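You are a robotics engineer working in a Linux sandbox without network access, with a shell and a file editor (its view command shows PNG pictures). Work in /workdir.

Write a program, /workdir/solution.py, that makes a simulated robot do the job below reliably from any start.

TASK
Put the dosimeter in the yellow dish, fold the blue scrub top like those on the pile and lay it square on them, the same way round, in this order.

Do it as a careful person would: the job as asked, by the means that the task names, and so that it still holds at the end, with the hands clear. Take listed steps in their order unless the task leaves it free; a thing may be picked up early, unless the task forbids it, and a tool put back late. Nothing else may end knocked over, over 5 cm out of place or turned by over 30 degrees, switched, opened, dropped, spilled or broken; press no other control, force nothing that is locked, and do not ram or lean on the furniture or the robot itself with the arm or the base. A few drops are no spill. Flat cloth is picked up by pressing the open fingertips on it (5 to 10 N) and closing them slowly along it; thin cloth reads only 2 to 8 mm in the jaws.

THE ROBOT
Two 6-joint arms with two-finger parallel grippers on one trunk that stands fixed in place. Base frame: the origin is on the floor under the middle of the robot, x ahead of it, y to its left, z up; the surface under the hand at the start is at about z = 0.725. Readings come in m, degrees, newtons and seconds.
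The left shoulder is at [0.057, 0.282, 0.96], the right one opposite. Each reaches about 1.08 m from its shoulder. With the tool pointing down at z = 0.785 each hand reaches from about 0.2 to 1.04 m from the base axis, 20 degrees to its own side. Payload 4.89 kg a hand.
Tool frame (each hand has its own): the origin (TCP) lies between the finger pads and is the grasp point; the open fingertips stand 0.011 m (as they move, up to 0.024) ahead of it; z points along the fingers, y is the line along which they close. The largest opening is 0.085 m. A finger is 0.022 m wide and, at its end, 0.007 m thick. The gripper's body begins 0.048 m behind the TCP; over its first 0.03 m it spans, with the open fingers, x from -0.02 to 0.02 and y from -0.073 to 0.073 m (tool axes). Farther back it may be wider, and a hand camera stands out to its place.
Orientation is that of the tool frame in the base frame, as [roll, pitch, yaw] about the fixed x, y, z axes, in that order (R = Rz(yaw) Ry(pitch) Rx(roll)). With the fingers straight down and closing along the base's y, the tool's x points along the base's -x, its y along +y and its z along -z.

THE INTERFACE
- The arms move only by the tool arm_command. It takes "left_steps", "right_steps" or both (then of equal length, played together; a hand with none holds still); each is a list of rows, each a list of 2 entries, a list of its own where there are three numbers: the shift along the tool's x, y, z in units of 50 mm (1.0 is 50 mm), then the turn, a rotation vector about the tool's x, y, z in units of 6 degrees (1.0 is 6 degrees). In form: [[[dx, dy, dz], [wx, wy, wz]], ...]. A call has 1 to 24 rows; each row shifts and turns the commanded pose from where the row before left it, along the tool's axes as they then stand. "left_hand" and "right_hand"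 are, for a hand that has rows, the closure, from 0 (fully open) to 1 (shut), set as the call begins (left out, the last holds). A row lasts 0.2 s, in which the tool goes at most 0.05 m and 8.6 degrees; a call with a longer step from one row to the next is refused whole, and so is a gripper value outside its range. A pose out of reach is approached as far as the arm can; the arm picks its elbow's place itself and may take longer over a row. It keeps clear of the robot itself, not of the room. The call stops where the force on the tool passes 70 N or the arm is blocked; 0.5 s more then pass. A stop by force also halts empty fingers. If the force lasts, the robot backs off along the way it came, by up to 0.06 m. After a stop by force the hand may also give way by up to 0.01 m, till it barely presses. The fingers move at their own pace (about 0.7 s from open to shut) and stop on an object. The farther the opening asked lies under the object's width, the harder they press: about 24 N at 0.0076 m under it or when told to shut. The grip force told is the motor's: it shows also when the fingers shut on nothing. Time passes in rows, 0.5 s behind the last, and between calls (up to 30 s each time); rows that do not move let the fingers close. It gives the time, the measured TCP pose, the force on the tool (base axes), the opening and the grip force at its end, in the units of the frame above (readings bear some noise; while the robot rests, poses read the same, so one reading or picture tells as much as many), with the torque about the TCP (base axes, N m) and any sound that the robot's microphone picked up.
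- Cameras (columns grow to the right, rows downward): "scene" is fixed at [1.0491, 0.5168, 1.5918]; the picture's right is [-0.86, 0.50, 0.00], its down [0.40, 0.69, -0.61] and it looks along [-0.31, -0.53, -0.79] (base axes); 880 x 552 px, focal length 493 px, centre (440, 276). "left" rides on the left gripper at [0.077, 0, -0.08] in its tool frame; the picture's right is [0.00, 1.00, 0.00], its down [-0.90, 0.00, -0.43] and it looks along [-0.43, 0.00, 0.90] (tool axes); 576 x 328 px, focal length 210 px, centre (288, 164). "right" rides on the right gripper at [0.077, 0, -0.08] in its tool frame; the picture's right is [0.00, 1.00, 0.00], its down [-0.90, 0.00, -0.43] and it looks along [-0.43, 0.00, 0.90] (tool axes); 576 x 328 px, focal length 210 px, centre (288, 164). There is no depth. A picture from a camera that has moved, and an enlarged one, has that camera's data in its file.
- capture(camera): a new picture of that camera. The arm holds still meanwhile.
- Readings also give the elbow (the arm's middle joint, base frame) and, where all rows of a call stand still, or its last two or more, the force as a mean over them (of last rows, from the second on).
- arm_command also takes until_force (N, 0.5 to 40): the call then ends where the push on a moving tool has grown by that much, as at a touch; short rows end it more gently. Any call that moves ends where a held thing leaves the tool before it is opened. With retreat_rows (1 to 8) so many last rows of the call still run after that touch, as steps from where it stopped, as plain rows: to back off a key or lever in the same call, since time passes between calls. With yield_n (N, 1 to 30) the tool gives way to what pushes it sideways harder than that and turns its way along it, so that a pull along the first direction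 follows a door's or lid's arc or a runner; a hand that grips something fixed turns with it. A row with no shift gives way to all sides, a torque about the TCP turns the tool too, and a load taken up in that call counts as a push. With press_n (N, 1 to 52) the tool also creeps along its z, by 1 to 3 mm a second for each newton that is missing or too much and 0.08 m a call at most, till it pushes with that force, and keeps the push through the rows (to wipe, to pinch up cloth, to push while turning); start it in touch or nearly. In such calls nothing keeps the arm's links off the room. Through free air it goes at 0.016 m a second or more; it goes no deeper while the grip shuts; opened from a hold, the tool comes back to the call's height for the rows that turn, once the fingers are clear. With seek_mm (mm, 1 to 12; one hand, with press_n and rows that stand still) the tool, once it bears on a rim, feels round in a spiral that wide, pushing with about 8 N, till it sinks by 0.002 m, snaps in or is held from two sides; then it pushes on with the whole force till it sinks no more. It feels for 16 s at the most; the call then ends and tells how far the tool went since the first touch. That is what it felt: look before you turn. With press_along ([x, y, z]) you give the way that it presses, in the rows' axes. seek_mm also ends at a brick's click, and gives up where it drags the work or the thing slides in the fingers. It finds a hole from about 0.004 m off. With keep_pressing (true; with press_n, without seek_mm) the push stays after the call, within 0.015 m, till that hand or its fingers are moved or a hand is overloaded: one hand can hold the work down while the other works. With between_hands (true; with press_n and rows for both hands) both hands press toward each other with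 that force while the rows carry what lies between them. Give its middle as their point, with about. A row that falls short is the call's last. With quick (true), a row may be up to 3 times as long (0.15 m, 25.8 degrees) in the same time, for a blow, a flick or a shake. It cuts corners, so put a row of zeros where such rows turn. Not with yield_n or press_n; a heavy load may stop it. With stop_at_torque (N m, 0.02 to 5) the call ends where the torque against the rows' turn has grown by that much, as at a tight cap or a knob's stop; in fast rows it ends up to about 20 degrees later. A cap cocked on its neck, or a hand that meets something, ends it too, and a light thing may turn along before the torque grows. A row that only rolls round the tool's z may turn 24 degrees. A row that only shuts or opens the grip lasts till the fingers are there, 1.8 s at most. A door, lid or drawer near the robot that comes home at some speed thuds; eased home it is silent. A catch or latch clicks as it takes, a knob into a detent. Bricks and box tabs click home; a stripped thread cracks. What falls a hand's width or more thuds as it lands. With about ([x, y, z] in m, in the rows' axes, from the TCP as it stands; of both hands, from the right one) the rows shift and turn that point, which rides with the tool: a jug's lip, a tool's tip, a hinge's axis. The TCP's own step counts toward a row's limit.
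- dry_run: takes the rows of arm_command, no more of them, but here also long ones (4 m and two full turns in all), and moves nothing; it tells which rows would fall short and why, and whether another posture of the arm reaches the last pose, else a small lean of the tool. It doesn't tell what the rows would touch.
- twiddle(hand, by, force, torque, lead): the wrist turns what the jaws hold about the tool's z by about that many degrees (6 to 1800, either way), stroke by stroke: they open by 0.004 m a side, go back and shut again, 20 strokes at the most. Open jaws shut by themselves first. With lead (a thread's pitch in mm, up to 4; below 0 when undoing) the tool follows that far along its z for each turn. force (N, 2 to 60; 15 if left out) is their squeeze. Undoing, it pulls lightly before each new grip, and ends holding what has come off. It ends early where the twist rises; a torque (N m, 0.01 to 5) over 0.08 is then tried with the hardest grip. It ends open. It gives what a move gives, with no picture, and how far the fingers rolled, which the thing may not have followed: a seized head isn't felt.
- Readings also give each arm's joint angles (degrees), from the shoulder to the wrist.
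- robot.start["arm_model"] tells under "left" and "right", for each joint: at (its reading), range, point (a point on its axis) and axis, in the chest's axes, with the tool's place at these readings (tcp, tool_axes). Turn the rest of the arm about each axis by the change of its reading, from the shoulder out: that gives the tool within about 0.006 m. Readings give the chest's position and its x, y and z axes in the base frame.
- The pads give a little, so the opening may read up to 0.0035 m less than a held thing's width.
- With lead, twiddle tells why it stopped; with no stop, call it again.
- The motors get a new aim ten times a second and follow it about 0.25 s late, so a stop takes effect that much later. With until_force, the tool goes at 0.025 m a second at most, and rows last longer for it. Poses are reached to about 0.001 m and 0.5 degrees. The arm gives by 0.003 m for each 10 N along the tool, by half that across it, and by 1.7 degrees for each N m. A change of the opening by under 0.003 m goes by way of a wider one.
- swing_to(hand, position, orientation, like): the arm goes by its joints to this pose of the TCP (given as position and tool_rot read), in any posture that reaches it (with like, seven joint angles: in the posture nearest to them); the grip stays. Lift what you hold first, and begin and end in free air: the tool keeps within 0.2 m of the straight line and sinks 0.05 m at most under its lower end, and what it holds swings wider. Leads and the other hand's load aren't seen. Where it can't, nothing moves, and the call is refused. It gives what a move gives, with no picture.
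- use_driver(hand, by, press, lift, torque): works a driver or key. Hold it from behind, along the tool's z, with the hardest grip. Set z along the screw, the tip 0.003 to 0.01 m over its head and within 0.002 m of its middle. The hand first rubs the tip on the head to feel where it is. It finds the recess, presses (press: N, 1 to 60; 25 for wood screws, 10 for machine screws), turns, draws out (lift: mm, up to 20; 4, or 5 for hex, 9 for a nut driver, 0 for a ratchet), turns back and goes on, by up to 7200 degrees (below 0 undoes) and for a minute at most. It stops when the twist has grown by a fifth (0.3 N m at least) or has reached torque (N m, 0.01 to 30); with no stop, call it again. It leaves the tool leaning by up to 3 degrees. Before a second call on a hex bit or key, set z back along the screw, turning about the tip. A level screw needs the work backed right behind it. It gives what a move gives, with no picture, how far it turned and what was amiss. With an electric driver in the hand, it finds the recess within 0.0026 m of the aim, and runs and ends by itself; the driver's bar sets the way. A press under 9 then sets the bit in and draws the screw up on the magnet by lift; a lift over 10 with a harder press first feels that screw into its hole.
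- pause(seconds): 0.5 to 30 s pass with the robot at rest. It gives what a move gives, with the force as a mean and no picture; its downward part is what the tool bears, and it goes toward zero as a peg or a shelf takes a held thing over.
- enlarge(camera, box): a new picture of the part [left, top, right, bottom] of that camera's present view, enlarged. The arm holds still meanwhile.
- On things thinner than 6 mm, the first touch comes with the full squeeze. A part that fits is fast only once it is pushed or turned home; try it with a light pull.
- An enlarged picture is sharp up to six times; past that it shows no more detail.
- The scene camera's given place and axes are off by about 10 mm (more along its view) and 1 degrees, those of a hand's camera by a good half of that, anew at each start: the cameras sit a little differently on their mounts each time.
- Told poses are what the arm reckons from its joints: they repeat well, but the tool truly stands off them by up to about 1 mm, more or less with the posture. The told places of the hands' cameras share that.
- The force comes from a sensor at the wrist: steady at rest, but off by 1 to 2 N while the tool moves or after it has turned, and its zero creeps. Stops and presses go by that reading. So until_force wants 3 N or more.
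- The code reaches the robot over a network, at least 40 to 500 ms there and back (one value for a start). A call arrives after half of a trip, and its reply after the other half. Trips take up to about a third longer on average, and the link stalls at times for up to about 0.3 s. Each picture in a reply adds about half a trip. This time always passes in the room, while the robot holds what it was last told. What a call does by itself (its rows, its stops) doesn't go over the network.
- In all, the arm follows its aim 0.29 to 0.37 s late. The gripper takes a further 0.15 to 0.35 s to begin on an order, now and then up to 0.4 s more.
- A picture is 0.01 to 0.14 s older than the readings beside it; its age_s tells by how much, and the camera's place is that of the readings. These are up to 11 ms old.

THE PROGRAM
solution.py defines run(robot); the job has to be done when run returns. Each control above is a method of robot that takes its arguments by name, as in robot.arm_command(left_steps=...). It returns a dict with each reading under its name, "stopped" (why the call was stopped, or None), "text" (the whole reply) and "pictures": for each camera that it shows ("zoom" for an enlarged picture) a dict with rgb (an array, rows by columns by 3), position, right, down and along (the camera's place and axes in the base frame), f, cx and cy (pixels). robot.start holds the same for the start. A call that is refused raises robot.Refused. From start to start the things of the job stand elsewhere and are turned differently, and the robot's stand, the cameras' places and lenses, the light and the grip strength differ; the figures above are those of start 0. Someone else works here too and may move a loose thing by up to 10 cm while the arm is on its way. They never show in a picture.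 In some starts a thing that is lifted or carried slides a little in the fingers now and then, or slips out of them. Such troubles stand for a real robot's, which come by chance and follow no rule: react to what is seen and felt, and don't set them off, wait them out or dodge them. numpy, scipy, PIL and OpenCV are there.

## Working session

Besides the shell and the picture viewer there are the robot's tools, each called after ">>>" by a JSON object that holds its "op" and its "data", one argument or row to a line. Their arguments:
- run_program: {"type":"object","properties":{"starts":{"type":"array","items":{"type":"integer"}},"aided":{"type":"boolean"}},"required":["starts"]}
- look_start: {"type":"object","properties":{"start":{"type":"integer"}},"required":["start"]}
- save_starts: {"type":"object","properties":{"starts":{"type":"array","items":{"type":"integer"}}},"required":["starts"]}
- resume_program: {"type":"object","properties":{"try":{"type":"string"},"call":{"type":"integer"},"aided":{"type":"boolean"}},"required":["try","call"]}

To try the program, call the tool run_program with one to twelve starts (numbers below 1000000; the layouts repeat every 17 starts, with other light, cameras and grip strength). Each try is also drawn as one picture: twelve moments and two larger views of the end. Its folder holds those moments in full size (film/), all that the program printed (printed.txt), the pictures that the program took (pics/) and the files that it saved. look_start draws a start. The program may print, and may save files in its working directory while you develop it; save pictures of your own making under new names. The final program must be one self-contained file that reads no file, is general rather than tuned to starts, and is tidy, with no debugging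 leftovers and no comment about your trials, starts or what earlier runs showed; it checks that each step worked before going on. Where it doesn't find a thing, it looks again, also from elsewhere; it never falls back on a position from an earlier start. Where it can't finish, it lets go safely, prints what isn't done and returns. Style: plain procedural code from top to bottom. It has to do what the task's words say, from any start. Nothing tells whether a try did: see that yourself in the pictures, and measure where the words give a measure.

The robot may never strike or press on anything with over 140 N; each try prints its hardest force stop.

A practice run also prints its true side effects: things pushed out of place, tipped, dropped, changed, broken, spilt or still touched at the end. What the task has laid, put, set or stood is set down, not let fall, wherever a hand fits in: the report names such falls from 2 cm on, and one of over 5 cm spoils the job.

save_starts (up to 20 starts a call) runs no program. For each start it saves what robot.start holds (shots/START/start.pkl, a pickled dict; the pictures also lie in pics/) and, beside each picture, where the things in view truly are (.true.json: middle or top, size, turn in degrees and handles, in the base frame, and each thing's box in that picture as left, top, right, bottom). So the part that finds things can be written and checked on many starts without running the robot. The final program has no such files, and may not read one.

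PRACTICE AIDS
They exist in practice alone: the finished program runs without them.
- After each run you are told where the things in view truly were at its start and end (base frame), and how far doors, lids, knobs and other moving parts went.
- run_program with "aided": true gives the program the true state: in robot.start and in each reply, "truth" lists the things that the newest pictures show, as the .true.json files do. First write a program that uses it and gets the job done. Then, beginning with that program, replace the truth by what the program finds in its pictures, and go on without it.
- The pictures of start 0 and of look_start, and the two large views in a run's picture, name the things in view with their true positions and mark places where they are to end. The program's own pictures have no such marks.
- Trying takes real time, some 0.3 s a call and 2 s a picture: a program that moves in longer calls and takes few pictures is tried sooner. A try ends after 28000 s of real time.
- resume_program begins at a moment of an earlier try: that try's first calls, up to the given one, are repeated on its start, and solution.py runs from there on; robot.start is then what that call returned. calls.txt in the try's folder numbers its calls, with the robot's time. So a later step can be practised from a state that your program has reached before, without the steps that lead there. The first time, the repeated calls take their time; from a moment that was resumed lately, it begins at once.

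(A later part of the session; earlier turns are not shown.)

```bash
cd /workdir; cat dev/b_see.py dev/c_dosimeter.py
```

```text
# ---------------------------------------------------------------- the bench and the cloth in pictures

PILE_HEIGHT = 0.039
CELL = 0.002
GRID = np.stack(np.meshgrid(np.arange(0.4, 1.3, CELL), np.arange(-0.9, 1.1, CELL), indexing="ij"), -1)

# Half of the top's edge, from the back of the neck round to the hem: (across, down from the neck points).
HALF_TOP = np.array([(0, 0.016), (0.04, 0.012), (0.074, 0), (0.086, 0.015), (0.14, 0.039), (0.2, 0.068),
                     (0.36, 0.186), (0.255, 0.297), (0.22, 0.272), (0.225, 0.6), (0, 0.6)])
FRONT_NECKLINE = np.array([(0, 0.112), (0.025, 0.107), (0.05, 0.088), (0.07, 0.058)])
NECK_WIDTH = 0.146


def blueness(rgb):
    red, _, blue = cv2.GaussianBlur(rgb.astype(np.float32), (0, 0), 0.6).transpose(2, 0, 1)
    return (blue - red) / (blue + red + 12)


def sample(view, image, points, z):
    """The image's values where these points of the level plane at height z show in the view."""
    points = np.concatenate([points, np.full_like(points[..., :1], z)], -1)
    pixels = to_pixels(view, points).astype(np.float32)
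    return cv2.remap(image.astype(np.float32), pixels, None, cv2.INTER_LINEAR)


def in_picture(view, points, z):
    pixels = to_pixels(view, np.concatenate([points, np.full_like(points[..., :1], z)], -1))
    return np.all((pixels > 3) & (pixels < np.array(view["rgb"].shape[1::-1]) - 4), -1)


def cloth_map(view, z):
    blue = blueness(view["rgb"])
    return sample(view, blue - np.percentile(blue, 35), GRID, z) > 0.13


def to_cells(points):
    return np.round((np.asarray(points) - GRID[0, 0])[..., ::-1] / CELL).astype(np.int32)


def resampled(line, step):
    along = np.append(0, np.cumsum(np.linalg.norm(np.diff(line, axis=0), axis=1)))
    return np.stack([np.interp(np.arange(0, along[-1], step), along, column) for column in line.T], -1)


def outlines(mask):
    """The anticlockwise outlines of a map's large patches, the largest first."""
    mask = cv2.morphologyEx(mask.astype(np.uint8), cv2.MORPH_CLOSE, np.ones((3, 3)))
    found = []
    for contour in sorted(cv2.findContours(mask, cv2.RETR_EXTERNAL, cv2.CHAIN_APPROX_NONE)[0],
                          key=cv2.contourArea, reverse=True):
        if cv2.contourArea(contour) * CELL ** 2 > 0.02:
            line = ndimage.gaussian_filter1d(GRID[contour[:, 0, 1], contour[:, 0, 0]], 1.0, axis=0, mode="wrap")
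            found.append(resampled(np.vstack([line, line[:1]]), CELL))
    return found


def frame(degrees):
    """Rows: the way across a garment (to the left when its collar is ahead) and the way down it."""
    return np.array([unit(degrees + 90), -unit(degrees)])


def place(garment, points):
    return garment["origin"] + np.asarray(points) @ frame(garment["heading"])


def local(garment, points):
    return (np.asarray(points) - garment["origin"]) @ frame(garment["heading"]).T


def find_bench_edge(view):
    """The bench's near edge as x = a y + b: the farthest long, sharp, straight step in brightness."""
    grey = np.log(cv2.GaussianBlur(view["rgb"].mean(2), (0, 0), 0.8) + 8)
    ys = view["position"][1] + np.linspace(-0.3, 0.3, 61)
    xs = np.arange(0.49, 0.68, 0.002)
    best = (0.0, None)
    for slope in np.linspace(-0.09, 0.09, 19):
        lines = np.stack(np.broadcast_arrays(xs[:, None] + slope * (ys - ys.mean()), ys), -1)
        shades = sample(view, grey, lines, TABLE)
        steps = np.abs(np.median((shades[4:] - shades[:-4]) * in_picture(view, lines[:-4], TABLE), axis=1))
        peaks = np.flatnonzero((steps > 0.04) & (steps == ndimage.maximum_filter1d(steps, 15)))
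        if len(peaks) and steps[peaks[-1]] > best[0]:
            best = (steps[peaks[-1]], np.array([slope, xs[peaks[-1] + 2] - slope * ys.mean()]))
    return best[1]


def fit_rectangle(outline, degrees):
    """The rectangle, headed about this way, that the middle parts of the outline's four sides follow."""
    box = {"origin": (outline.min(0) + outline.max(0)) / 2, "heading": degrees}
    for _ in range(3):
        points = local(box, outline)
        low, high = points.min(0), points.max(0)
        share = (points - low) / (high - low)
        sides = [points[(np.abs(share[:, 1] - 0.55) < 0.33) & (np.abs(share[:, 0] - k) < 0.5)] for k in (0, 1)]
        ends = [points[(np.abs(share[:, 0] - 0.5) < 0.2) & (np.abs(share[:, 1] - k) < 0.5)] for k in (0, 1)]
        (right, left), (top, bottom) = [np.median(s[:, 0]) for s in sides], [np.median(e[:, 1]) for e in ends]
        top -= HALF_TOP[1, 1]
        slope = np.mean([np.polyfit(side[:, 1], side[:, 0], 1)[0] for side in sides])
        box = {"origin": place(box, [(left + right) / 2, top]), "heading": box["heading"] + np.degrees(slope),
               "width": left - right, "length": bottom - top}
    return box


def find_pile(view):
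    """The blue patch that is a rectangle of a folded garment's size, or None."""
    z = TABLE + 0.8 * PILE_HEIGHT
    for outline in outlines(cloth_map(view, z)):
        _, size, angle = cv2.minAreaRect(outline.astype(np.float32))
        if (0.24 < min(size) < 0.35 and 0.33 < max(size) < 0.45 and in_picture(view, outline, z).all()
                and cv2.contourArea(outline.astype(np.float32)) > 0.86 * size[0] * size[1]):
            return fit_rectangle(outline, wrap(angle if size[0] > size[1] else angle + 90, 180))
    return None


def corners(box, margin=0.0):
    half, bottom = box["width"] / 2 + margin, box["length"] + margin
    return place(box, [(half, -margin), (half, bottom), (-half, bottom), (-half, -margin)])


def find_loose_cloth(view):
    """The outline of the cloth beside the pile, or None."""
    mask = cloth_map(view, TABLE + 0.004).astype(np.uint8)
    foot = corners(state["pile"], 0.012)
    top = to_level(view, to_pixels(view, np.column_stack([foot, [TABLE + PILE_HEIGHT] * 4])), TABLE)
    cv2.fillConvexPoly(mask, cv2.convexHull(to_cells(np.vstack([foot, top]))), 0)
    return next(iter(outlines(mask)), None)


def directions(line, reach, mode="wrap"):
    index = np.arange(len(line))
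    way = np.take(line, index + reach, 0, mode=mode) - np.take(line, index - reach, 0, mode=mode)
    return way / np.maximum(np.linalg.norm(way, axis=1, keepdims=True), 1e-9)


def fit_collar(outline):
    """Where on the outline the collar lies with its shoulders, or None.

    "clear" tells how far from the middle each shoulder's edge follows the outline, left one first.
    """
    half = resampled(HALF_TOP[:7], 0.004)
    pattern = np.vstack([half[:0:-1] * [-1, 1], half])
    pattern_ways, ways = directions(pattern, 1, "clip"), directions(outline, 2)
    out = np.abs(pattern[:, 0])
    weight = np.select([out < 0.1, out < 0.2], [2.0, 1.0], 0.3)
    slack = 0.003 + 0.06 * np.maximum(out - 0.06, 0)
    tree = cKDTree(outline)

    def match(top, widen):
        distance, nearest = tree.query(place(top, pattern))
        alike = np.sum(pattern_ways @ frame(top["heading"]) * ways[nearest], 1)
        return np.exp(-(distance / slack / widen) ** 2 - 12 * (1 - alike) / widen), nearest

    guesses = []
    for k in range(0, len(outline), 2):
        ahead = np.take(outline, np.arange(k + 70, k + 86), 0, mode="wrap")
        other = ahead[np.argmin(np.abs(np.linalg.norm(ahead - outline[k], axis=1) - NECK_WIDTH))]
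        guesses.append({"origin": (outline[k] + other) / 2, "heading": heading(other - outline[k]) - 90})
    guesses = sorted(guesses, key=lambda top: -weight @ match(top, 2.0)[0])[:25]
    for top in guesses:
        for widen in (2.5, 2.0, 1.5, 1.2, 1.0, 1.0):
            fit, nearest = match(top, widen)
            normal, arm = ways[nearest] @ [[0, 1], [-1, 0]], place(top, pattern) - top["origin"]
            rows = np.column_stack([normal, np.sum(arm * ways[nearest], 1)])
            gaps = np.sum((outline[nearest] - place(top, pattern)) * normal, 1)
            trust = np.sqrt(fit * weight) * slack.min() / slack
            step = np.linalg.lstsq(rows * trust[:, None], gaps * trust, rcond=1e-3)[0]
            top.update(origin=top["origin"] + step[:2], heading=wrap(top["heading"] + np.degrees(step[2])))
        fit = match(top, 1.0)[0]
        points = [fit[(np.abs(out - 0.07) < 0.018) & (pattern[:, 0] * side > 0)].mean() for side in (1, -1)]
        top["score"] = weight @ fit / weight.sum() * min(1.0, max(points) / 0.7)
    top = max(guesses, key=lambda guess: guess["score"])
    lost = ndimage.uniform_filter1d(match(top, 2.0)[0], 5) < 0.35
    top["clear"] = [out[lost & (pattern[:, 0] * side > 0.1)].min(initial=out.max()) for side in (1, -1)]
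    return top if top["score"] > 0.36 else None


def neckline_contrast(view, top, z):
    """How much darker than the cloth round it the seam of a front neckline shows under this collar."""
    seam = resampled(np.vstack([FRONT_NECKLINE[:0:-1] * [-1, 1], FRONT_NECKLINE]), 0.003)
    outward = directions(seam, 3, "clip") @ [[0, 1], [-1, 0]]
    contrasts = []
    for aside in np.linspace(-0.012, 0.012, 7):
        arcs = seam + [aside, 0] + np.arange(-0.016, 0.018, 0.001)[:, None, None] * outward
        shades = np.log(sample(view, view["rgb"][..., 1:].mean(2), place(top, arcs), z) + 1)
        shades = ndimage.gaussian_filter(shades, (1.5, 2))
        contrasts.append(np.percentile(shades[14:] - shades[7:-7], 30, axis=1).max())
    return max(contrasts)


# ---------------------------------------------------------------- looking round, and the dosimeter

LABEL_Z = TABLE + DOSIMETER_HEIGHT
SEARCH_SPOTS = (("right", (0.82, -0.3), 0), ("left", (0.8, 0.15), 0), ("right", (0.8, -0.1), 70),
                ("left", (0.8, -0.1), -70), ("right", (0.85, -0.6), -40), ("left", (0.85, 0.5), 40))
MOUNT_VIEWS = ((0, 0.45, (0, -0.1)), (80, 0.4, (-0.7, -0.2)), (80, 0.24, (0, -0.3)),
               (0, 0.24, (0, -0.1)), (-80, 0.24, (0, -0.3)), (-80, 0.4, (0.7, -0.2)))


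def view_from(hand, pose):
    """Take this hand to the pose and the other one out of the way, and look."""
    ways = {hand: pose, OTHER[hand]: rest_pose(OTHER[hand])}
    if move(ways, BRISK, {each: FULL_OPENING for each in HANDS}):
        for each in (OTHER[hand], hand):
            move({each: ways[each]})
    return look(hand)


def search(finder, name):
    """Look over the bench from one place after another until the finder finds its thing."""
    for hand, spot, yaw in SEARCH_SPOTS:
        view = view_from(hand, viewing_pose(hand, np.append(spot, TABLE), 0.58, yaw, spot=(0, -0.14)))
        found = finder(view)
        if found is None:
            found = finder(look_closer(hand, view, np.append(spot, TABLE), 0.2))
        if found is not None:
            return found
    raise Trouble(f"the {name} is nowhere to be seen")


def locate(hand, finder, name, last_seen, distance):
    """Find a thing from right above, beginning where it was last seen."""
    for yaw in (0, 50, -50, 0):
        target = np.append((last_seen or search(finder, name))["centre"], LABEL_Z)
        view = view_from(hand, viewing_pose(hand, target, distance, bearing(hand, target) + yaw, spot=(0, -0.25)))
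        last_seen = finder(view)
        if last_seen and length(last_seen["centre"] - target[:2]) < 0.05:
            return last_seen
    raise Trouble(f"the {name} cannot be made out")


def calibrate(hand, dosimeter):
    """Learn how the hand's camera sits on its mount from how the dosimeter shows from several sides."""
    for turn in (0, 20, -20):
        dosimeter = locate(hand, find_dosimeter, "dosimeter", dosimeter, 0.28)
        target = np.append(dosimeter["centre"], LABEL_Z)
        sightings = []
        for yaw, distance, spot in MOUNT_VIEWS:
            view = view_from(hand, viewing_pose(hand, target, distance, bearing(hand, target) + yaw + turn, spot=spot))
            picture = raw_close_up(hand, view, target, 0.09)
            view = corrected(picture, state["mount"][hand])
            found = find_dosimeter(view)
            if found:
                sightings.append((picture, to_pixels(view, np.append(found["centre"], LABEL_Z))))

        def misses(guess):
            angles = [(to_pixels(corrected(picture, guess[:6]), np.append(guess[6:], LABEL_Z)) - pixel) / picture["f"]
                      for picture, pixel in sightings]
            return np.concatenate([np.ravel(angles) / 0.002, guess[:3] / 0.006, guess[3:6] / 0.01])

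        if len(sightings) >= 5:
            fit = least_squares(misses, np.append(np.zeros(6), target[:2]))
            if np.abs(fit.fun[:-6]).max() < 3:
                state["mount"][hand] = fit.x[:6]
                break
    return dosimeter


def lower_until_touch(hand, pose):
    """Come down on the pose and a little beyond it; gives how far over it the touch came."""
    move({hand: shifted(pose, dz=-0.004)}, 0.04, until_force=4)
    return pose_of(hand)[2] - pose[2]


def carry_dosimeter(hand, grip, across, target, floor):
    """Take the dosimeter at this grip, carry it just clear of the pile and set it down at the target."""
    clear = PILE_HEIGHT + 0.009
    move({hand: [above(hand, grip, 0.1), shifted(grip, dz=0.035)]}, opening={hand: across + 0.026})
    if move({hand: grip}, 0.05, until_force=6):
        move({hand: above(hand, grip, 0.1)})
        return
    set_fingers({hand: 0.0})
    if abs(reading(hand, "finger_gap") - across) < 0.008:
        turn = bearing(hand, target) - bearing(hand, grip)
        end = tip_pose(np.append(target, 0), grip[5] + turn, length(grip[3:5]) * unit(heading(grip[3:5]) + turn))
        end[2] = grip[2]
        if not move({hand: [shifted(grip, dz=clear)] * 3 + [shifted(end, dz=clear)] * 2}, 0.18):
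            if lower_until_touch(hand, shifted(end, dz=floor)) > 0.013:
                move({hand: [shifted(end, dz=clear)] * 3 + [shifted(grip, dz=clear)] * 2}, 0.18)
                lower_until_touch(hand, grip)
    set_fingers({hand: across + 0.012})
    move({hand: [above(hand, pose_of(hand), height) for height in (0.03, 0.1)]})


def grip_on_dosimeter(hand, dosimeter):
    """The pose to take the dosimeter in, and its width between the fingers."""
    choices = grip_choices(dosimeter["centre"], TABLE + 0.003, dosimeter["along"] + 90, (0, 90))
    grip = best_poses({hand: choices})[hand]
    return grip, DOSIMETER_SIZE[int(abs(wrap(grip[5] - dosimeter["along"], 180)) > 45)]


def put_dosimeter_in_dish(dosimeter):
    dish = None
    for _ in range(8):
        dish = locate("right", find_dish, "dish", dish, 0.3)
        if holds_dosimeter(look("right"), dish):
            return
        dosimeter = locate("right", find_dosimeter, "dosimeter", dosimeter, 0.25)
        try:
            carry_dosimeter("right", *grip_on_dosimeter("right", dosimeter), dish["centre"], DISH_FLOOR)
        except OutOfReach:
            move({"right": rest_pose("right")}, BRISK)
            x, y = dosimeter["centre"]
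            nearer = np.array([max(x - 0.15, bench_edge(y) + 0.06), y])
            carry_dosimeter("left", *grip_on_dosimeter("left", dosimeter), nearer, 0.0)
    raise Trouble("the dosimeter does not get into the dish")
```

```bash
cd /workdir; cat dev/d_cloth.py dev/e5.py dev/dbg.py dev/build.sh
```

```text
# ---------------------------------------------------------------- handling cloth

PINCH = 0.045
ANY_WAY = (0, -20, 20, -40, 40, -60, 60, 90)
TOP_LENGTH, HALF_BODY, HALF_SPAN = HALF_TOP[-1, 1], HALF_TOP[-2, 0], HALF_TOP[6, 0]
CORNER_CUT = 0.09


def bench_edge(y):
    return float(state["edge"] @ [y, 1])


def pile_side():
    return corners(state["pile"])[:, 1].max()


def farthest_x(hand, y, radius):
    return FOOT[hand][0] + np.sqrt(max(radius ** 2 - (y - FOOT[hand][1]) ** 2, 0))


def look_at_cloth():
    """The loose cloth's outline, and its collar if that shows."""
    y = pile_side() + 0.42
    view = view_from("left", make_pose([bench_edge(y) + 0.02, y], TABLE + 0.54, 0, (9, 0)))
    outline = find_loose_cloth(view)
    if outline is None:
        raise Trouble("the scrub top is nowhere to be seen")
    top = fit_collar(outline)
    if top:
        closer = look_closer("left", view, np.append(place(top, (0, 0.06)), TABLE), 0.13)
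        top["contrast"] = neckline_contrast(closer, top, TABLE + 0.004)
        top["face"] = 1 if top["contrast"] > 0.025 else -1
    return outline, top


def inside_tip(outline, index, depth=0.026):
    """A place just inside the outline at a tip, and the direction in which the tip points."""
    inward = np.take(outline, [index - 25, index + 25], 0, mode="wrap").mean(0) - outline[index]
    return outline[index] + depth * inward / length(inward), heading(-inward)


def narrowest_tip(outline):
    """The index of the place where the outline reaches out in its narrowest tongue."""
    before, after = np.roll(outline, 24, 0) - outline, np.roll(outline, -24, 0) - outline
    convex = after[:, 0] * before[:, 1] > after[:, 1] * before[:, 0]
    usable = convex & (np.linalg.norm(outline - FOOT["left"], axis=1) < 1.0)
    usable &= outline[:, 0] > bench_edge(outline[:, 1].mean())
    return int(np.argmax(np.where(usable, np.linalg.norm(before + after, axis=1), 0)))


def facing(points):
    """The direction ahead of the line between the left and the right hand's place."""
    return wrap(heading(points["left"] - points["right"]) - 90)


def hold_ways(grips, stations):
    """The hands' poses for taking what they pinch through stations (x, y, z, facing) of the point between them.

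    On the way to the last station, what is out of reach is drawn in toward the robot.
    """
    tips = {hand: tip_of(grip) for hand, grip in grips.items()}
    middle, feet = np.mean(list(tips.values()), 0), np.mean([FOOT[hand] for hand in grips], 0)
    first_facing = facing(tips) if len(grips) == 2 else 0.0

    def poses_at(station, give):
        inward = unit(heading(feet - station[:2]))
        for drawn in np.arange(0, give + 0.001, 0.015):
            try:
                return best_poses({hand: carry_choices(
                    hand, np.append(station[:2] + drawn * inward
                                    + SIDE[hand] * length(tips[hand] - middle) * unit(station[3] + 90), station[2]),
                    grip[5] + station[3] - first_facing) for hand, grip in grips.items()})
            except OutOfReach:
                continue
        raise OutOfReach(f"the hands cannot hold the cloth at {np.round(station, 2)}")

    last, legs = np.append(middle, first_facing), []
    for station in np.array(stations, float):
        count = int(np.ceil(max(length(station[:3] - last[:3]) / 0.19, abs(station[3] - last[3]) / 28, 1)))
        legs.append([poses_at(step, 0 if np.allclose(step, stations[-1]) else 0.15)
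                     for step in np.linspace(last, station, count + 1)[1:]])
        last = station
    return legs


def follow(legs, speed):
    return move({hand: [poses[hand] for leg in legs for poses in leg] for hand in legs[0][0]}, speed)


def holding(hands):
    return all(reading(hand, "finger_gap") > 0.0012 for hand in hands)


def let_go(hands):
    set_fingers({hand: PINCH for hand in hands})
    move({hand: [above(hand, pose_of(hand), height) for height in (0.045, 0.13)] for hand in hands})


def handle(grips, lifting, laying):
    """Pinch the cloth, lift it through some stations, lay it through others and let go; tells if it held."""
    legs = hold_ways(grips, lifting + laying)
    move({hand: above(hand, grip, 0.13) for hand, grip in grips.items()}, BRISK, {hand: PINCH for hand in grips})
    move({hand: [shifted(grip, dz=dz) for dz in (0.035, 0.014, 0.004, 0)] for hand, grip in grips.items()})
    set_fingers({hand: 0.0 for hand in grips}, 3, press_n=7)
    held = holding(grips) and not follow(legs[:len(lifting)], 0.33) and holding(grips)
    peek("hang")
    held = held and not follow(legs[len(lifting):], 0.24) and holding(grips)
    peek("laid")
    if not held:
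        raise Trouble("lost hold")
    let_go(grips)
    return held


def draw_out(outline, index):
    """Lift the cloth clear by one tip and lay it down at full length, which brings out an opposite corner."""
    point, pointing = inside_tip(outline, index)
    tail = np.array([bench_edge(pile_side()) + 0.1, pile_side() + 0.07])
    grips = best_poses({"left": grip_choices(point, TABLE, pointing, ANY_WAY)})
    turn = wrap(70 - pointing) if abs(grips["left"][5] + wrap(70 - pointing)) < 150 else -grips["left"][5]
    handle(grips, [(*(point + tail) / 2, TABLE + 0.4, turn / 2), (*(tail - 0.1 * unit(70)), TABLE + 0.78, turn)],
           [(*(tail + 0.42 * unit(70)), TABLE + 0.17, turn), (*(tail + 0.67 * unit(70)), TABLE + 0.015, turn)])


def drag_on(grips, middle, ahead, slack=0.0):
    """Let the cloth hang from both hands before the bench and draw it over the edge; the last of it stays slack."""
    edge, y = bench_edge(middle[1]), middle[1]
    first = np.mean([grip[:2] for grip in grips.values()], 0)
    first_facing = facing({hand: grip[:2] for hand, grip in grips.items()})
    handle(grips, [(*(0.7 * first + 0.3 * np.array([edge, y])), TABLE + 0.3, first_facing * 0.6), (edge - 0.1, y, TABLE + 0.56, 0)],
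           [(edge - 0.02, y, TABLE + 0.27, 0), (*(middle - [max(0.13 - 2 * slack, 0), 0]), TABLE + 0.08 + 1.2 * slack, ahead),
            (*middle, TABLE + 0.015, ahead)])


def spread_by_ends(outline, ends):
    """Take the drawn-out cloth by both ends and lay it out, which frees the collar."""
    tips = {hand: inside_tip(outline, index) for hand, index in zip(HANDS, ends)}
    grips = best_poses({hand: grip_choices(point, TABLE, pointing, ANY_WAY) for hand, (point, pointing) in tips.items()})
    half_span = length(tips["left"][0] - tips["right"][0]) / 2
    y = pile_side() + 0.06
    wanted = bench_edge(y) + 0.45
    x = min(wanted, farthest_x("right", y, 1.02), farthest_x("left", y + 2 * half_span, 0.96))
    drag_on(grips, np.array([x, y + half_span]), 0, wanted - x)


def shoulder_point(top, side, out):
    """A place just under the shoulder's edge, this far out from the middle or as far as the bench goes."""
    for across in np.arange(out, 0.1, -0.005):
        spot = np.array([side * across, np.interp(across, *HALF_TOP[:7].T) + 0.027])
        x, y = place(top, spot)
        if x > bench_edge(y) + 0.02:
            return spot
    raise OutOfReach("a shoulder hangs off the bench")


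def spread_by_side(outline, top, side):
    """Take one side of the top by its hem corner and shoulder and lay the whole of it flat."""
    corner = place(top, (side * HALF_BODY, TOP_LENGTH))
    index = int(np.argmax(local(top, outline) @ [side * 0.6, 1]))
    if length(outline[index] - corner) > 0.13:
        raise OutOfReach("the hem corner does not show")
    points = {"left": inside_tip(outline, index, 0.035)[0], "right": place(top, shoulder_point(top, side, 0.2))}
    grips = best_poses({hand: grip_choices(point, TABLE, facing(points), ANY_WAY, -facing(points)) for hand, point in points.items()})
    span = length(points["left"] - points["right"])
    y = pile_side() + 0.11
    wanted = bench_edge(y) + 0.43
    right = np.array([min(wanted, farthest_x("right", y, 1.03)), y])
    ahead = np.degrees(np.arcsin((right[0] - min(wanted + 0.03, farthest_x("left", y + span, 1.0))) / span))
    drag_on(grips, right + span / 2 * unit(ahead + 90), ahead)


def folding_path(upper, under, tail):
    """The hands' way (along, up) from a fold's line, to lay cloth with so much over the fold and so much under it."""
    return [(tail + 0.04, upper + tail + 0.04), (-0.3 * upper - CORNER_CUT, 0.7 * upper), (0.05 * upper, 0.9 * upper),
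            (0.5 * upper, 0.78 * upper), (0.85 * upper, 0.42 * upper), (upper - 0.008, 0.04), (upper - 0.005, 0.012)]


def fold_hem_under(top, out):
    """Take both shoulders, and lay the top face up with its lower part folded under it."""
    pile = state["pile"]
    spots = {hand: shoulder_point(top, SIDE[hand] * top["face"], out) for hand in HANDS}
    points = {hand: place(top, spot) for hand, spot in spots.items()}
    grips = best_poses({hand: grip_choices(point, TABLE, top["heading"], ANY_WAY, -facing(points)) for hand, point in points.items()})
    x = bench_edge(pile_side() + 0.3) + 0.02 + FOLDED
    reach_y = FOOT["right"][1] + np.sqrt(0.97 ** 2 - (x - 0.14 - FOOT["right"][0]) ** 2)
    goal = {"origin": np.array([x, min(pile_side() + 0.39, reach_y + pile["width"] / 2)]), "heading": 0.0}
    spots = {hand: spot * [top["face"], 1] for hand, spot in spots.items()}
    across, down = (spots["left"] + spots["right"]) / 2
    ahead = facing({hand: place(goal, spot) for hand, spot in spots.items()})
    under = TOP_LENGTH - FOLDED
    way = [(*place(goal, (across, FOLDED - along)), TABLE + up, ahead)
           for along, up in folding_path(FOLDED - down - PINCH / 2, under, under)]
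    first = place(top, (0, 0.2))
    handle(grips, [(*first, TABLE + 0.3, facing(points) * 0.7), way[0]], way[1:])


def fold_sides_onto_pile(top, folded, side, upper_down):
    """Take the top along one side's fold line, and lay it on the pile with both sides folded under."""
    pile = state["pile"]
    half = pile["width"] / 2
    downs = {"left": folded - 0.03, "right": upper_down}
    points = {hand: place(top, (side * half, down)) for hand, down in downs.items()}
    grips = best_poses({hand: grip_choices(point, TABLE + 0.002, top["heading"] + 90, (0, -15, 15, -30, 30))
                        for hand, point in points.items()})
    down = (downs["left"] + downs["right"] + pile["length"] - folded) / 2
    way = [(*place(pile, (side * (along - half), down)), TABLE + PILE_HEIGHT + up + 0.006, pile["heading"] + 90)
           for along, up in folding_path(2 * half - PINCH / 2, HALF_BODY - half, HALF_SPAN - half)]
    first = (points["left"] + points["right"]) / 2
    handle(grips, [(*(first - [0.03, 0.05]), TABLE + 0.5, facing(points)), way[0]], way[1:])


FOLDED = 0.36

def look_at_pile():
    middle = np.append(place(state['pile'], (0, 0.18)), TABLE + PILE_HEIGHT)
    return view_from('right', viewing_pose('right', middle, 0.52, 0, (-8, 0), (0, -0.12)))
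def folded_length(outline, top):
    p = local(top, outline); p = p[(abs(p[:, 0]) < 0.17) & (p[:, 1] > 0.2)]
    return np.polyfit(p[:, 0], p[:, 1], 1)
def job(robot):
    f = robot.start['pictures']['scene']['f']
    out, upper = VAR.get(f, (0.18, None))
    log('variant', f, out, upper)
    state['pile'] = search(find_pile, 'pile')
    dosimeter = calibrate('right', calibrate('left', None))
    log(state['mount'])
    put_dosimeter_in_dish(dosimeter)
    state['pile'] = find_pile(look_at_pile())
    state['edge'] = np.array([0, 0.6])
    state['cloth'] = True
    state['edge'] = find_bench_edge(view_from('left', make_pose([0.58, pile_side() + 0.42], TABLE + 0.5, 0, (3, 0))))
    done = []
    for cycle in range(6):
        outline, top = look_at_cloth()
        gaps = np.linalg.norm(outline[::3, None] - outline[::3], axis=2)
        ends = sorted(3 * np.array(np.unravel_index(gaps.argmax(), gaps.shape)), key=lambda k: -outline[k, 1])
        log('diameter', gaps.max(), outline[ends], 'done', done)
        if top and done[-1] == 'hem':
            slope, folded = folded_length(outline, top)
            log('folded', slope, folded)
            fold_sides_onto_pile(top, folded, -1, upper or max(2 * folded - TOP_LENGTH + 0.035, 0.07))
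            look_at_pile(); look('scene')
            return
        if top and min(top['clear']) > out:
            try:
                fold_hem_under(top, out); done.append('hem'); continue
            except OutOfReach as e:
                log('no:', e)
        if top:
            try:
                side = top['face'] if top['clear'][(1 - top['face']) // 2] > 0.19 else -top['face']
                spread_by_side(outline, top, side); done.append('side'); continue
            except OutOfReach as e:
                log('no:', e)
        if done and done[-1] == 'rope' and gaps.max() > 0.6:
            spread_by_ends(outline, ends); done.append('ends')
        else:
            draw_out(outline, ends[1] if done else narrowest_tip(outline)); done.append('rope')
def run(robot):
    begin(robot)
    try:
        job(robot)
    except Exception:
        log(traceback.format_exc())
        print(traceback.format_exc()[-300:])
VAR = {492.7: (0.18, None), 532.3: (0.21, None), 579.6: (0.15, None), 754.1: (0.18, 0.07), 510.0: (0.21, 0.07), 588.0: (0.18, None)}


# ---- DEBUG
import time, pickle, json, traceback
T0 = time.time()
np.set_printoptions(precision=3, suppress=True, linewidth=200, legacy='1.25')
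def log(*a):
    with open('log.txt', 'a') as f:
        print('[%6.1f %5.0f]' % (state['reply']['t'], time.time() - T0), *a, file=f)
def bump():
    state['calls'] = state.get('calls', 0) + 1
    return state['calls']
_command, _raw_close_up, _corrected = command, raw_close_up, corrected
def command(rows, opening=None, **options):
    t0 = time.time(); s0 = state['reply']['t']
    st = _command(rows, opening, **options)
    r = state['reply']
    log('call%d %dr %.1fs' % (bump(), len(next(iter(rows.values()))), r['t'] - s0),
        ' '.join('%s %s F%s g%.4f' % (h[0], np.round(pose_of(h), 3).tolist()[:3] + np.round(pose_of(h)[3:]).astype(int).tolist(), r[h + '_force'], r[h + '_finger_gap']) for h in rows), options or '', 'STOP ' + st if st else '')
    if st: log('   TEXT', r['text'][:400].replace('\n', ' | '))
    return st
def keep(picture, camera, r):
    n = bump()
    for t in r.get('truth') or []:
        state.setdefault('truth', {})[t['name']] = t
    top = [t for t in r.get('truth') or [] if t['name'] == 'blue scrub top' and state.get('cloth')]
    log('pic%d' % n, camera, *[(t['own_corners'], t['neck'], t['lies_open'], t['top_z']) for t in top])
    small = dict(picture, rgb=cv2.imencode('.png', picture['rgb'])[1])
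    pickle.dump({'picture': small, 'camera': camera, 'state': {k: v for k, v in state.items() if k not in ('robot', 'reply')}}, open('v%03d_%s.pkl' % (n, camera), 'wb'))
    return picture
def raw_picture(camera):
    r = state["robot"].capture(camera=camera)
    return keep(r["pictures"][camera], camera, r)
def raw_close_up(camera, *a):
    return keep(_raw_close_up(camera, *a), camera + 'Z', {})
def peek(why):
    log('peek', why); raw_picture('scene')
def traced(name):
    f = globals()[name]
    def g(*a, **k):
        short = lambda x: {k: short(v) for k, v in x.items() if k not in ('rgb', 'axes')} if isinstance(x, dict) else '..' if isinstance(x, np.ndarray) and x.size > 12 else round(x, 3) if isinstance(x, float) else [short(v) for v in x] if isinstance(x, (tuple, list)) else x
        log('>>', name, *short(a))
        r = f(*a, **k)
        log('<<', name, short(r))
        return r
    globals()[name] = g
for _n in TRACE if 'TRACE' in globals() else 'locate calibrate holds_dosimeter carry_dosimeter lower_until_touch look_at_cloth draw_out spread_by_ends spread_by_side fold_hem_under fold_sides_onto_pile find_pile find_bench_edge'.split():
    if _n in globals(): traced(_n)
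def begin(robot):
    state.update(robot=robot, reply=robot.start, mount={c: np.zeros(6) for c in ('left', 'right', 'scene')})
    state['truth'] = {}
    for t in reversed(robot.start.get('truth') or []):
        state['truth'][t['name']] = t
#!/bin/sh
cd /workdir/dev; cat a_base.py b_see.py c_dosimeter.py d_cloth.py dbg.py "$@" > ../solution.py; python3 -m pyflakes ../solution.py 2>/dev/null; python3 -m py_compile ../solution.py
```

View /workdir/start0/pics/000_scene.png

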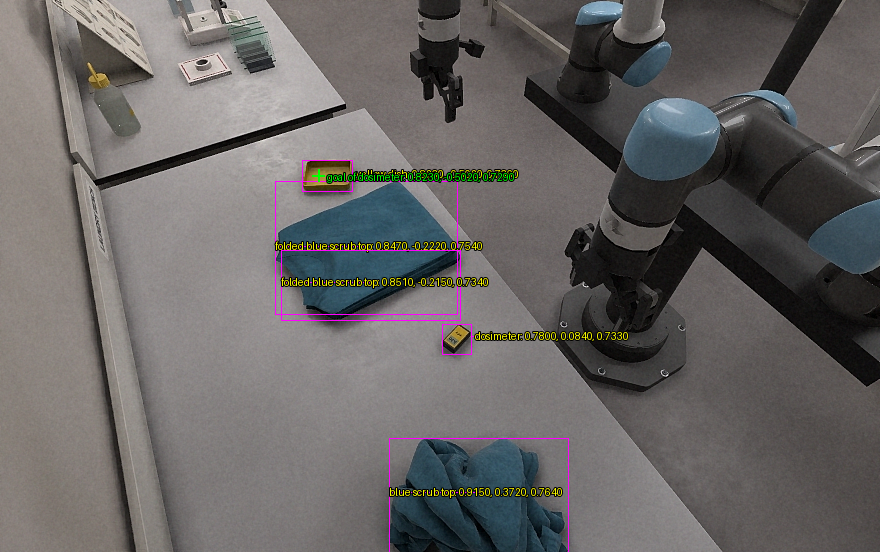

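```bash
cd /workdir; cat dev/lib.py dev/tops.py dev/sheet.py; cat dev/layouts.json | head -c 3000; python3 dev/tops.py 6 runs/005_start5 runs/005_start3 runs/005_start8
```

```text
import sys,glob,os; sys.path.insert(0,'/workdir/dev')
from vis import *
for _f in sorted(glob.glob('/workdir/dev/[a-d]_*.py')): exec(compile(open(_f).read(),_f,'exec'))
def V(path,mount=np.zeros(6)): return corrected(load(path),mount)
def top_image(v,z=TABLE,gain=1.4):
    im=np.clip(sample(v,v['rgb'],GRID,z)*gain,0,255).astype('u1'); return im
def draw(im,pts,col,closed=False): cv2.polylines(im,[to_cells(pts)],closed,col,1)
def draw_top(im,top,col=(255,0,0)):
    draw(im,place(top,np.vstack([HALF_TOP,HALF_TOP[::-1]*[-1,1]])),col)
def crop(im,y,half=0.55,text=''):
    c=int((y-GRID[0,0,1])/CELL); n=int(half/CELL); im=np.pad(im,((0,0),(n,n),(0,0)))[:400,c:c+2*n][::-1,::-1].copy()
    for i,t in enumerate(text.split('\n')): cv2.putText(im,t,(3,12+13*i),0,.42,(255,0,0),1)
    return im
def tile(ims,cols,out='/workdir/pics/s.png'):
    ims=list(ims)
    while len(ims)%cols: ims.append(ims[0]*0)
    save(out,np.vstack([np.hstack(ims[i:i+cols]) for i in range(0,len(ims),cols)]))
def PV(path):
    d=pickle.load(open(path,'rb')); p=d['picture']; p['rgb']=cv2.imdecode(p['rgb'],1); state.update(d['state'])
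    return corrected(p,state['mount'][d['camera'].rstrip('Z')])
"""tops.py cols rundir...: all views from above with fits"""
exec(open('/workdir/dev/lib.py').read())
import re
ims=[]
for d in sys.argv[2:]:
    txt=open(d+'/log.txt').read()
    for m in re.finditer(r'>> look_at_cloth.*?pic(\d+) left',txt,re.S):
        v=PV(d+'/v%03d_left.pkl'%int(m[1])); im=top_image(v); o=find_loose_cloth(v); t=d[-11:]+' '+m[1]
        if o is not None:
            top=fit_collar(o)
            if top: draw_top(im,top); t+=' %.2f %s'%(top['score'],np.round(top['clear'],2))
        draw(im,corners(state['pile']),(0,255,0),True)
        tr=state['truth'].get('blue scrub top')
        if tr:
            for i,c in enumerate(tr['own_corners']+[tr['neck']]): cv2.circle(im,tuple(to_cells(c[:2])),3,[(255,0,0),(255,140,0),(255,255,0),(255,255,255),(255,0,255)][i],-1)
        g=re.search(r'call\d+ [^\n]*press_n',txt[m.end():])
        if g:
            for q in re.findall(r' [lr] \[([-\d.]+), ([-\d.]+)',g[0]): cv2.drawMarker(im,tuple(to_cells(np.array(q,float))),(0,0,0),0,9)
        ims.append(crop(im,pile_side()+.33,.56,text=t)[35:360])
tile(ims,int(sys.argv[1]))
import sys,glob,cv2,numpy as np,os
def sheet(paths,out,cols=3,w=576,h=340,flip=True):
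    ims=[]
    for p in paths:
        im=cv2.imread(p)
        if flip and ('_left' in p or '_right' in p) : im=im[::-1,::-1]
        s=min(w/im.shape[1],h/im.shape[0]); im=cv2.resize(im,None,fx=s,fy=s,interpolation=cv2.INTER_AREA)
        o=np.zeros((h,w,3),'u1'); o[:im.shape[0],:im.shape[1]]=im[:h,:w]
        cv2.putText(o,p.split('runs/')[-1].replace('pics/','')[:-4],(4,14),0,.45,(0,0,255),1); ims.append(o)
    while len(ims)%cols: ims.append(ims[0]*0)
    cv2.imwrite(out,np.vstack([np.hstack(ims[i:i+cols]) for i in range(0,len(ims),cols)]))
if __name__=='__main__':
    cols,w,h=map(int,sys.argv[1].split(','))
    sheet(sys.argv[2:],'/workdir/pics/s.png',cols,w,h)
{"0": {"c": [0.847, -0.222], "yaw": 4.0, "dish": [0.823, -0.502, 0.729], "dos": [0.78, 0.084, 0.733], "top": [0.915, 0.372, 0.764], "xe": 0.61}, "1": {"c": [0.854, -0.203], "yaw": 2.0, "dish": [0.819, -0.467, 0.729], "dos": [0.769, 0.104, 0.733], "top": [0.869, 0.298, 0.764], "xe": 0.61}, "2": {"c": [0.815, -0.097], "yaw": 3.0, "dish": [0.765, -0.341, 0.729], "dos": [0.772, 0.157, 0.733], "top": [0.78, 0.382, 0.764], "xe": 0.56}, "3": {"c": [0.82, -0.289], "yaw": -2.0, "dish": [0.789, -0.549, 0.729], "dos": [0.783, -0.059, 0.733], "top": [0.799, 0.213, 0.764], "xe": 0.56}, "4": {"c": [0.786, -0.095], "yaw": -2.0, "dish": [0.657, -0.351, 0.729], "dos": [0.672, 0.161, 0.733], "top": [0.86, 0.448, 0.764], "xe": 0.56}, "5": {"c": [0.927, -0.194], "yaw": -2.0, "dish": [0.778, -0.438, 0.729], "dos": [0.744, 0.053, 0.733], "top": [0.879, 0.447, 0.764], "xe": 0.61}, "7": {"c": [0.822, -0.468], "yaw": -5.0, "dish": [0.761, -0.738, 0.729], "dos": [0.713, -0.181, 0.733], "top": [0.86, 0.034, 0.764], "xe": 0.56}, "8": {"c": [0.793, -0.143], "yaw": 1.0, "dish": [0.697, -0.382, 0.729], "dos": [0.675, 0.074, 0.733], "top":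 [0.892, 0.46, 0.764], "xe": 0.56}, "9": {"c": [0.912, -0.308], "yaw": -5.0, "dish": [0.66, -0.578, 0.729], "dos": [0.644, -0.092, 0.733], "top": [0.893, 0.21, 0.764], "xe": 0.56}, "10": {"c": [0.854, -0.153], "yaw": 4.0, "dish": [0.808, -0.393, 0.729], "dos": [0.849, 0.108, 0.733], "top": [0.853, 0.39, 0.764], "xe": 0.61}, "12": {"c": [0.833, -0.094], "yaw": -5.0, "dish": [0.766, -0.356, 0.729], "dos": [0.747, 0.132, 0.733], "top": [0.792, 0.503, 0.764], "xe": 0.56}, "13": {"c": [0.828, -0.488], "yaw": -3.0, "dish": [0.672, -0.759, 0.729], "dos": [0.765, -0.252, 0.733], "top": [0.847, 0.021, 0.764], "xe": 0.56}, "14": {"c": [0.871, -0.14], "yaw": 6.0, "dish": [0.76, -0.39, 0.729], "dos": [0.804, 0.18, 0.733], "top": [0.948, 0.441, 0.764], "xe": 0.61}, "15": {"c": [0.785, -0.094], "yaw": 3.0, "dish": [0.709, -0.34, 0.729], "dos": [0.653, 0.169, 0.733], "top": [0.884, 0.52, 0.764], "xe": 0.56}, "6": {"c": [0.87, -0.21], "yaw": 3, "xe": 0.61}, "11": {"c": [0.9, -0.17], "yaw": 1, "xe": 0.66}, "16": {"c": [0.86, -0.075], "yaw": 2, "xe": 0.56}}
```

View /workdir/pics/s.png

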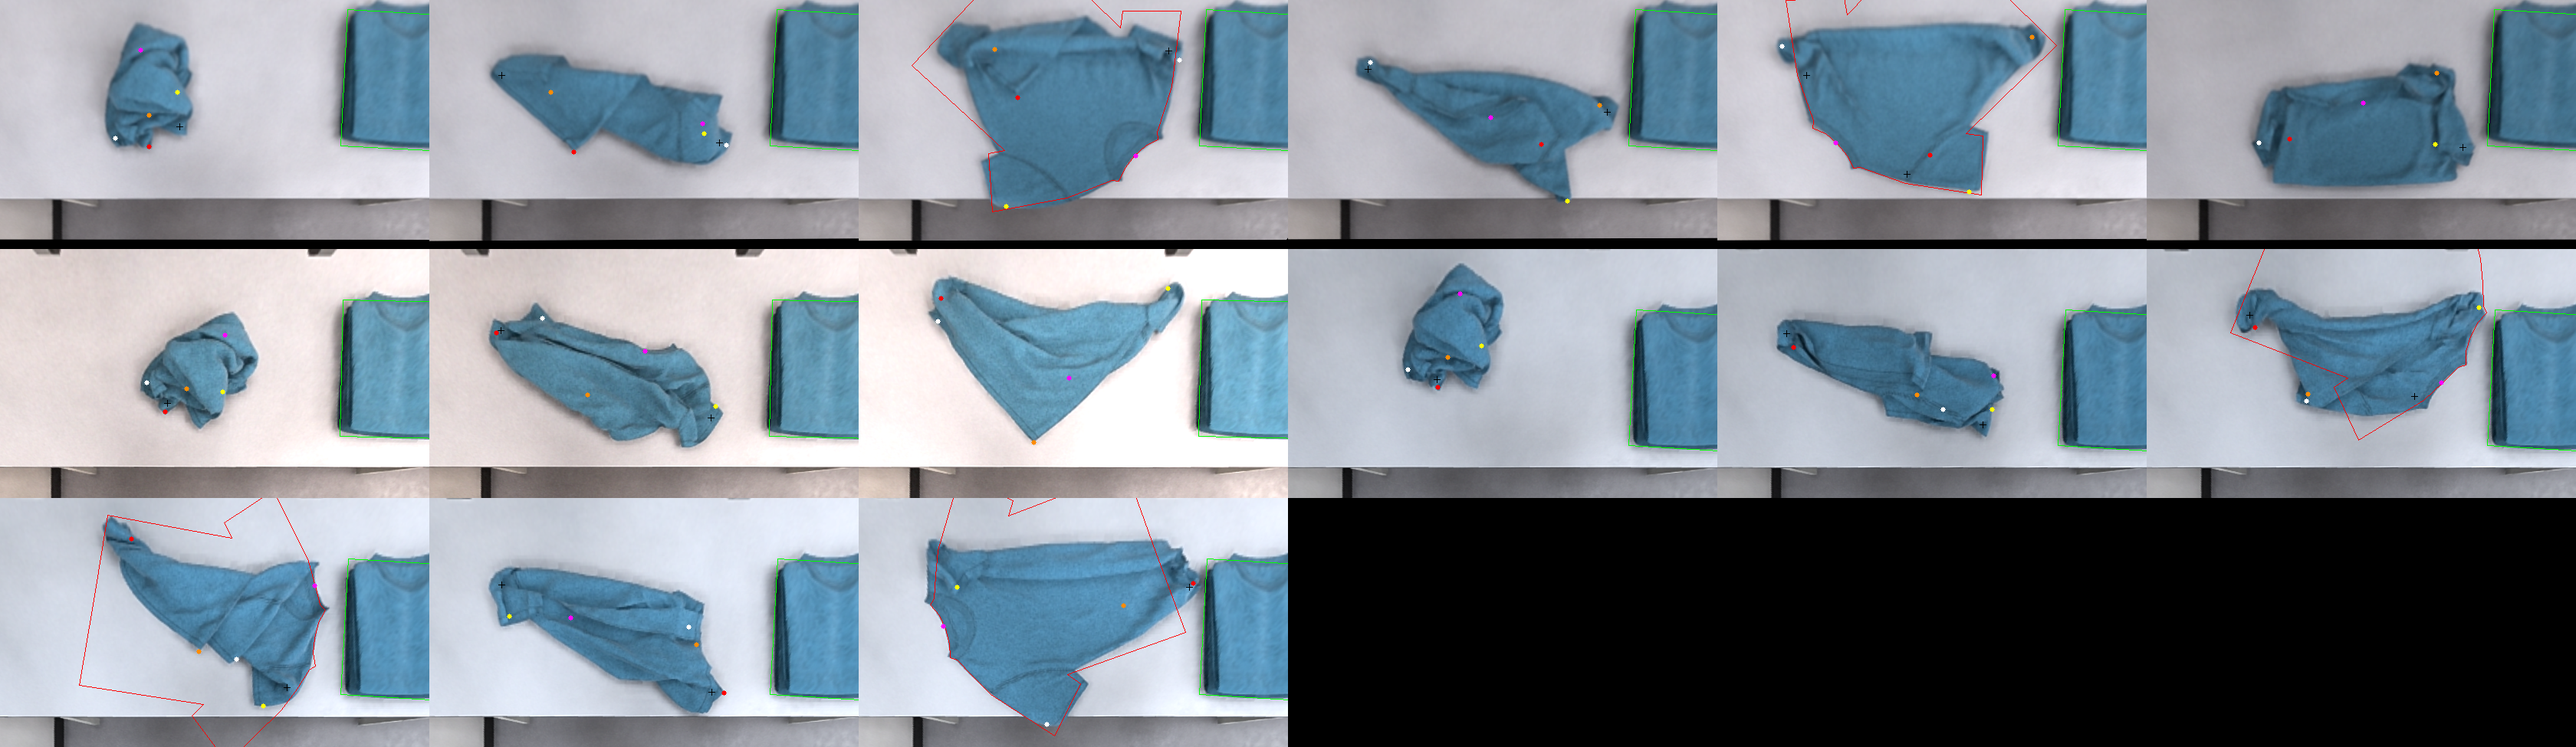

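```bash
cd /workdir; which gcc cc g++ clang tcc rustc go as ld; python3 -c "import numba" ; python3 -m pip list 2>/dev/null | head -40; ls runs/005_start5 runs/005_start5/pics runs/005_start5/film | head -150; cat shots/0/*scene*.true.json 2>/dev/null | head -60; ls shots/0 shots/0/pics
```

```text
runs/005_start5:
calls.txt
film
film.png
log.txt
pics
printed.txt
solution.py
v002_right.pkl
v004_right.pkl
v006_left.pkl
v008_left.pkl
v009_leftZ.pkl
v011_left.pkl
v012_leftZ.pkl
v014_left.pkl
v015_leftZ.pkl
v017_left.pkl
v018_leftZ.pkl
v020_left.pkl
v021_leftZ.pkl
v023_left.pkl
v024_leftZ.pkl
v026_right.pkl
v028_right.pkl
v029_rightZ.pkl
v031_right.pkl
v032_rightZ.pkl
v034_right.pkl
v035_rightZ.pkl
v037_right.pkl
v038_rightZ.pkl
v040_right.pkl
v041_rightZ.pkl
v043_right.pkl
v044_rightZ.pkl
v046_right.pkl
v048_right.pkl
v049_right.pkl
v051_right.pkl
v060_right.pkl
v061_right.pkl
v063_right.pkl
v065_left.pkl
v067_left.pkl
v072_scene.pkl
v075_scene.pkl
v079_left.pkl
v084_scene.pkl
v086_scene.pkl
v090_left.pkl
v091_leftZ.pkl
v096_scene.pkl
v099_scene.pkl
v103_left.pkl
v108_scene.pkl
v110_scene.pkl
v114_left.pkl
v115_leftZ.pkl
v120_scene.pkl
v123_scene.pkl
v127_left.pkl
v132_scene.pkl
v135_scene.pkl

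runs/005_start5/film:
00_0s.png
01_17s.png
02_41s.png
03_58s.png
04_82s.png
05_96s.png
06_118s.png
07_136s.png
08_167s.png
09_183s.png
10_214s.png
11_233s.png

runs/005_start5/pics:
000_left.json
000_left.png
000_right.json
000_right.png
000_scene.json
000_scene.png
002_right.json
002_right.png
004_right.json
004_right.png
007_left.json
007_left.png
009_left.json
009_left.png
010_zoom.json
010_zoom.png
012_left.json
012_left.png
013_zoom.json
013_zoom.png
016_left.json
016_left.png
017_zoom.json
017_zoom.png
019_left.json
019_left.png
020_zoom.json
020_zoom.png
023_left.json
023_left.png
024_zoom.json
024_zoom.png
026_left.json
026_left.png
027_zoom.json
027_zoom.png
030_right.json
030_right.png
032_right.json
032_right.png
033_zoom.json
033_zoom.png
035_right.json
035_right.png
036_zoom.json
036_zoom.png
039_right.json
039_right.png
040_zoom.json
040_zoom.png
042_right.json
042_right.png
043_zoom.json
043_zoom.png
045_right.json
045_right.png
046_zoom.json
046_zoom.png
049_right.json
049_right.png
050_zoom.json
050_zoom.png
052_right.json
052_right.png
054_right.json
054_right.png
055_right.json
055_right.png
058_right.json
058_right.png
shots/0:
pics
start.pkl

shots/0/pics:
000_left.json
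000_left.png
000_left.true.json
000_right.json
000_right.png
000_right.true.json
000_scene.json
000_scene.png
000_scene.true.jsonwhich: no gcc in (/usr/local/sbin:/usr/local/bin:/usr/sbin:/usr/bin:/sbin:/bin)
which: no cc in (/usr/local/sbin:/usr/local/bin:/usr/sbin:/usr/bin:/sbin:/bin)
which: no g++ in (/usr/local/sbin:/usr/local/bin:/usr/sbin:/usr/bin:/sbin:/bin)
which: no clang in (/usr/local/sbin:/usr/local/bin:/usr/sbin:/usr/bin:/sbin:/bin)
which: no tcc in (/usr/local/sbin:/usr/local/bin:/usr/sbin:/usr/bin:/sbin:/bin)
which: no rustc in (/usr/local/sbin:/usr/local/bin:/usr/sbin:/usr/bin:/sbin:/bin)
which: no go in (/usr/local/sbin:/usr/local/bin:/usr/sbin:/usr/bin:/sbin:/bin)
which: no as in (/usr/local/sbin:/usr/local/bin:/usr/sbin:/usr/bin:/sbin:/bin)
which: no ld in (/usr/local/sbin:/usr/local/bin:/usr/sbin:/usr/bin:/sbin:/bin)
Traceback (most recent call last):
  File "<string>", line 1, in <module>
    import numba
ModuleNotFoundError: No module named 'numba'
```

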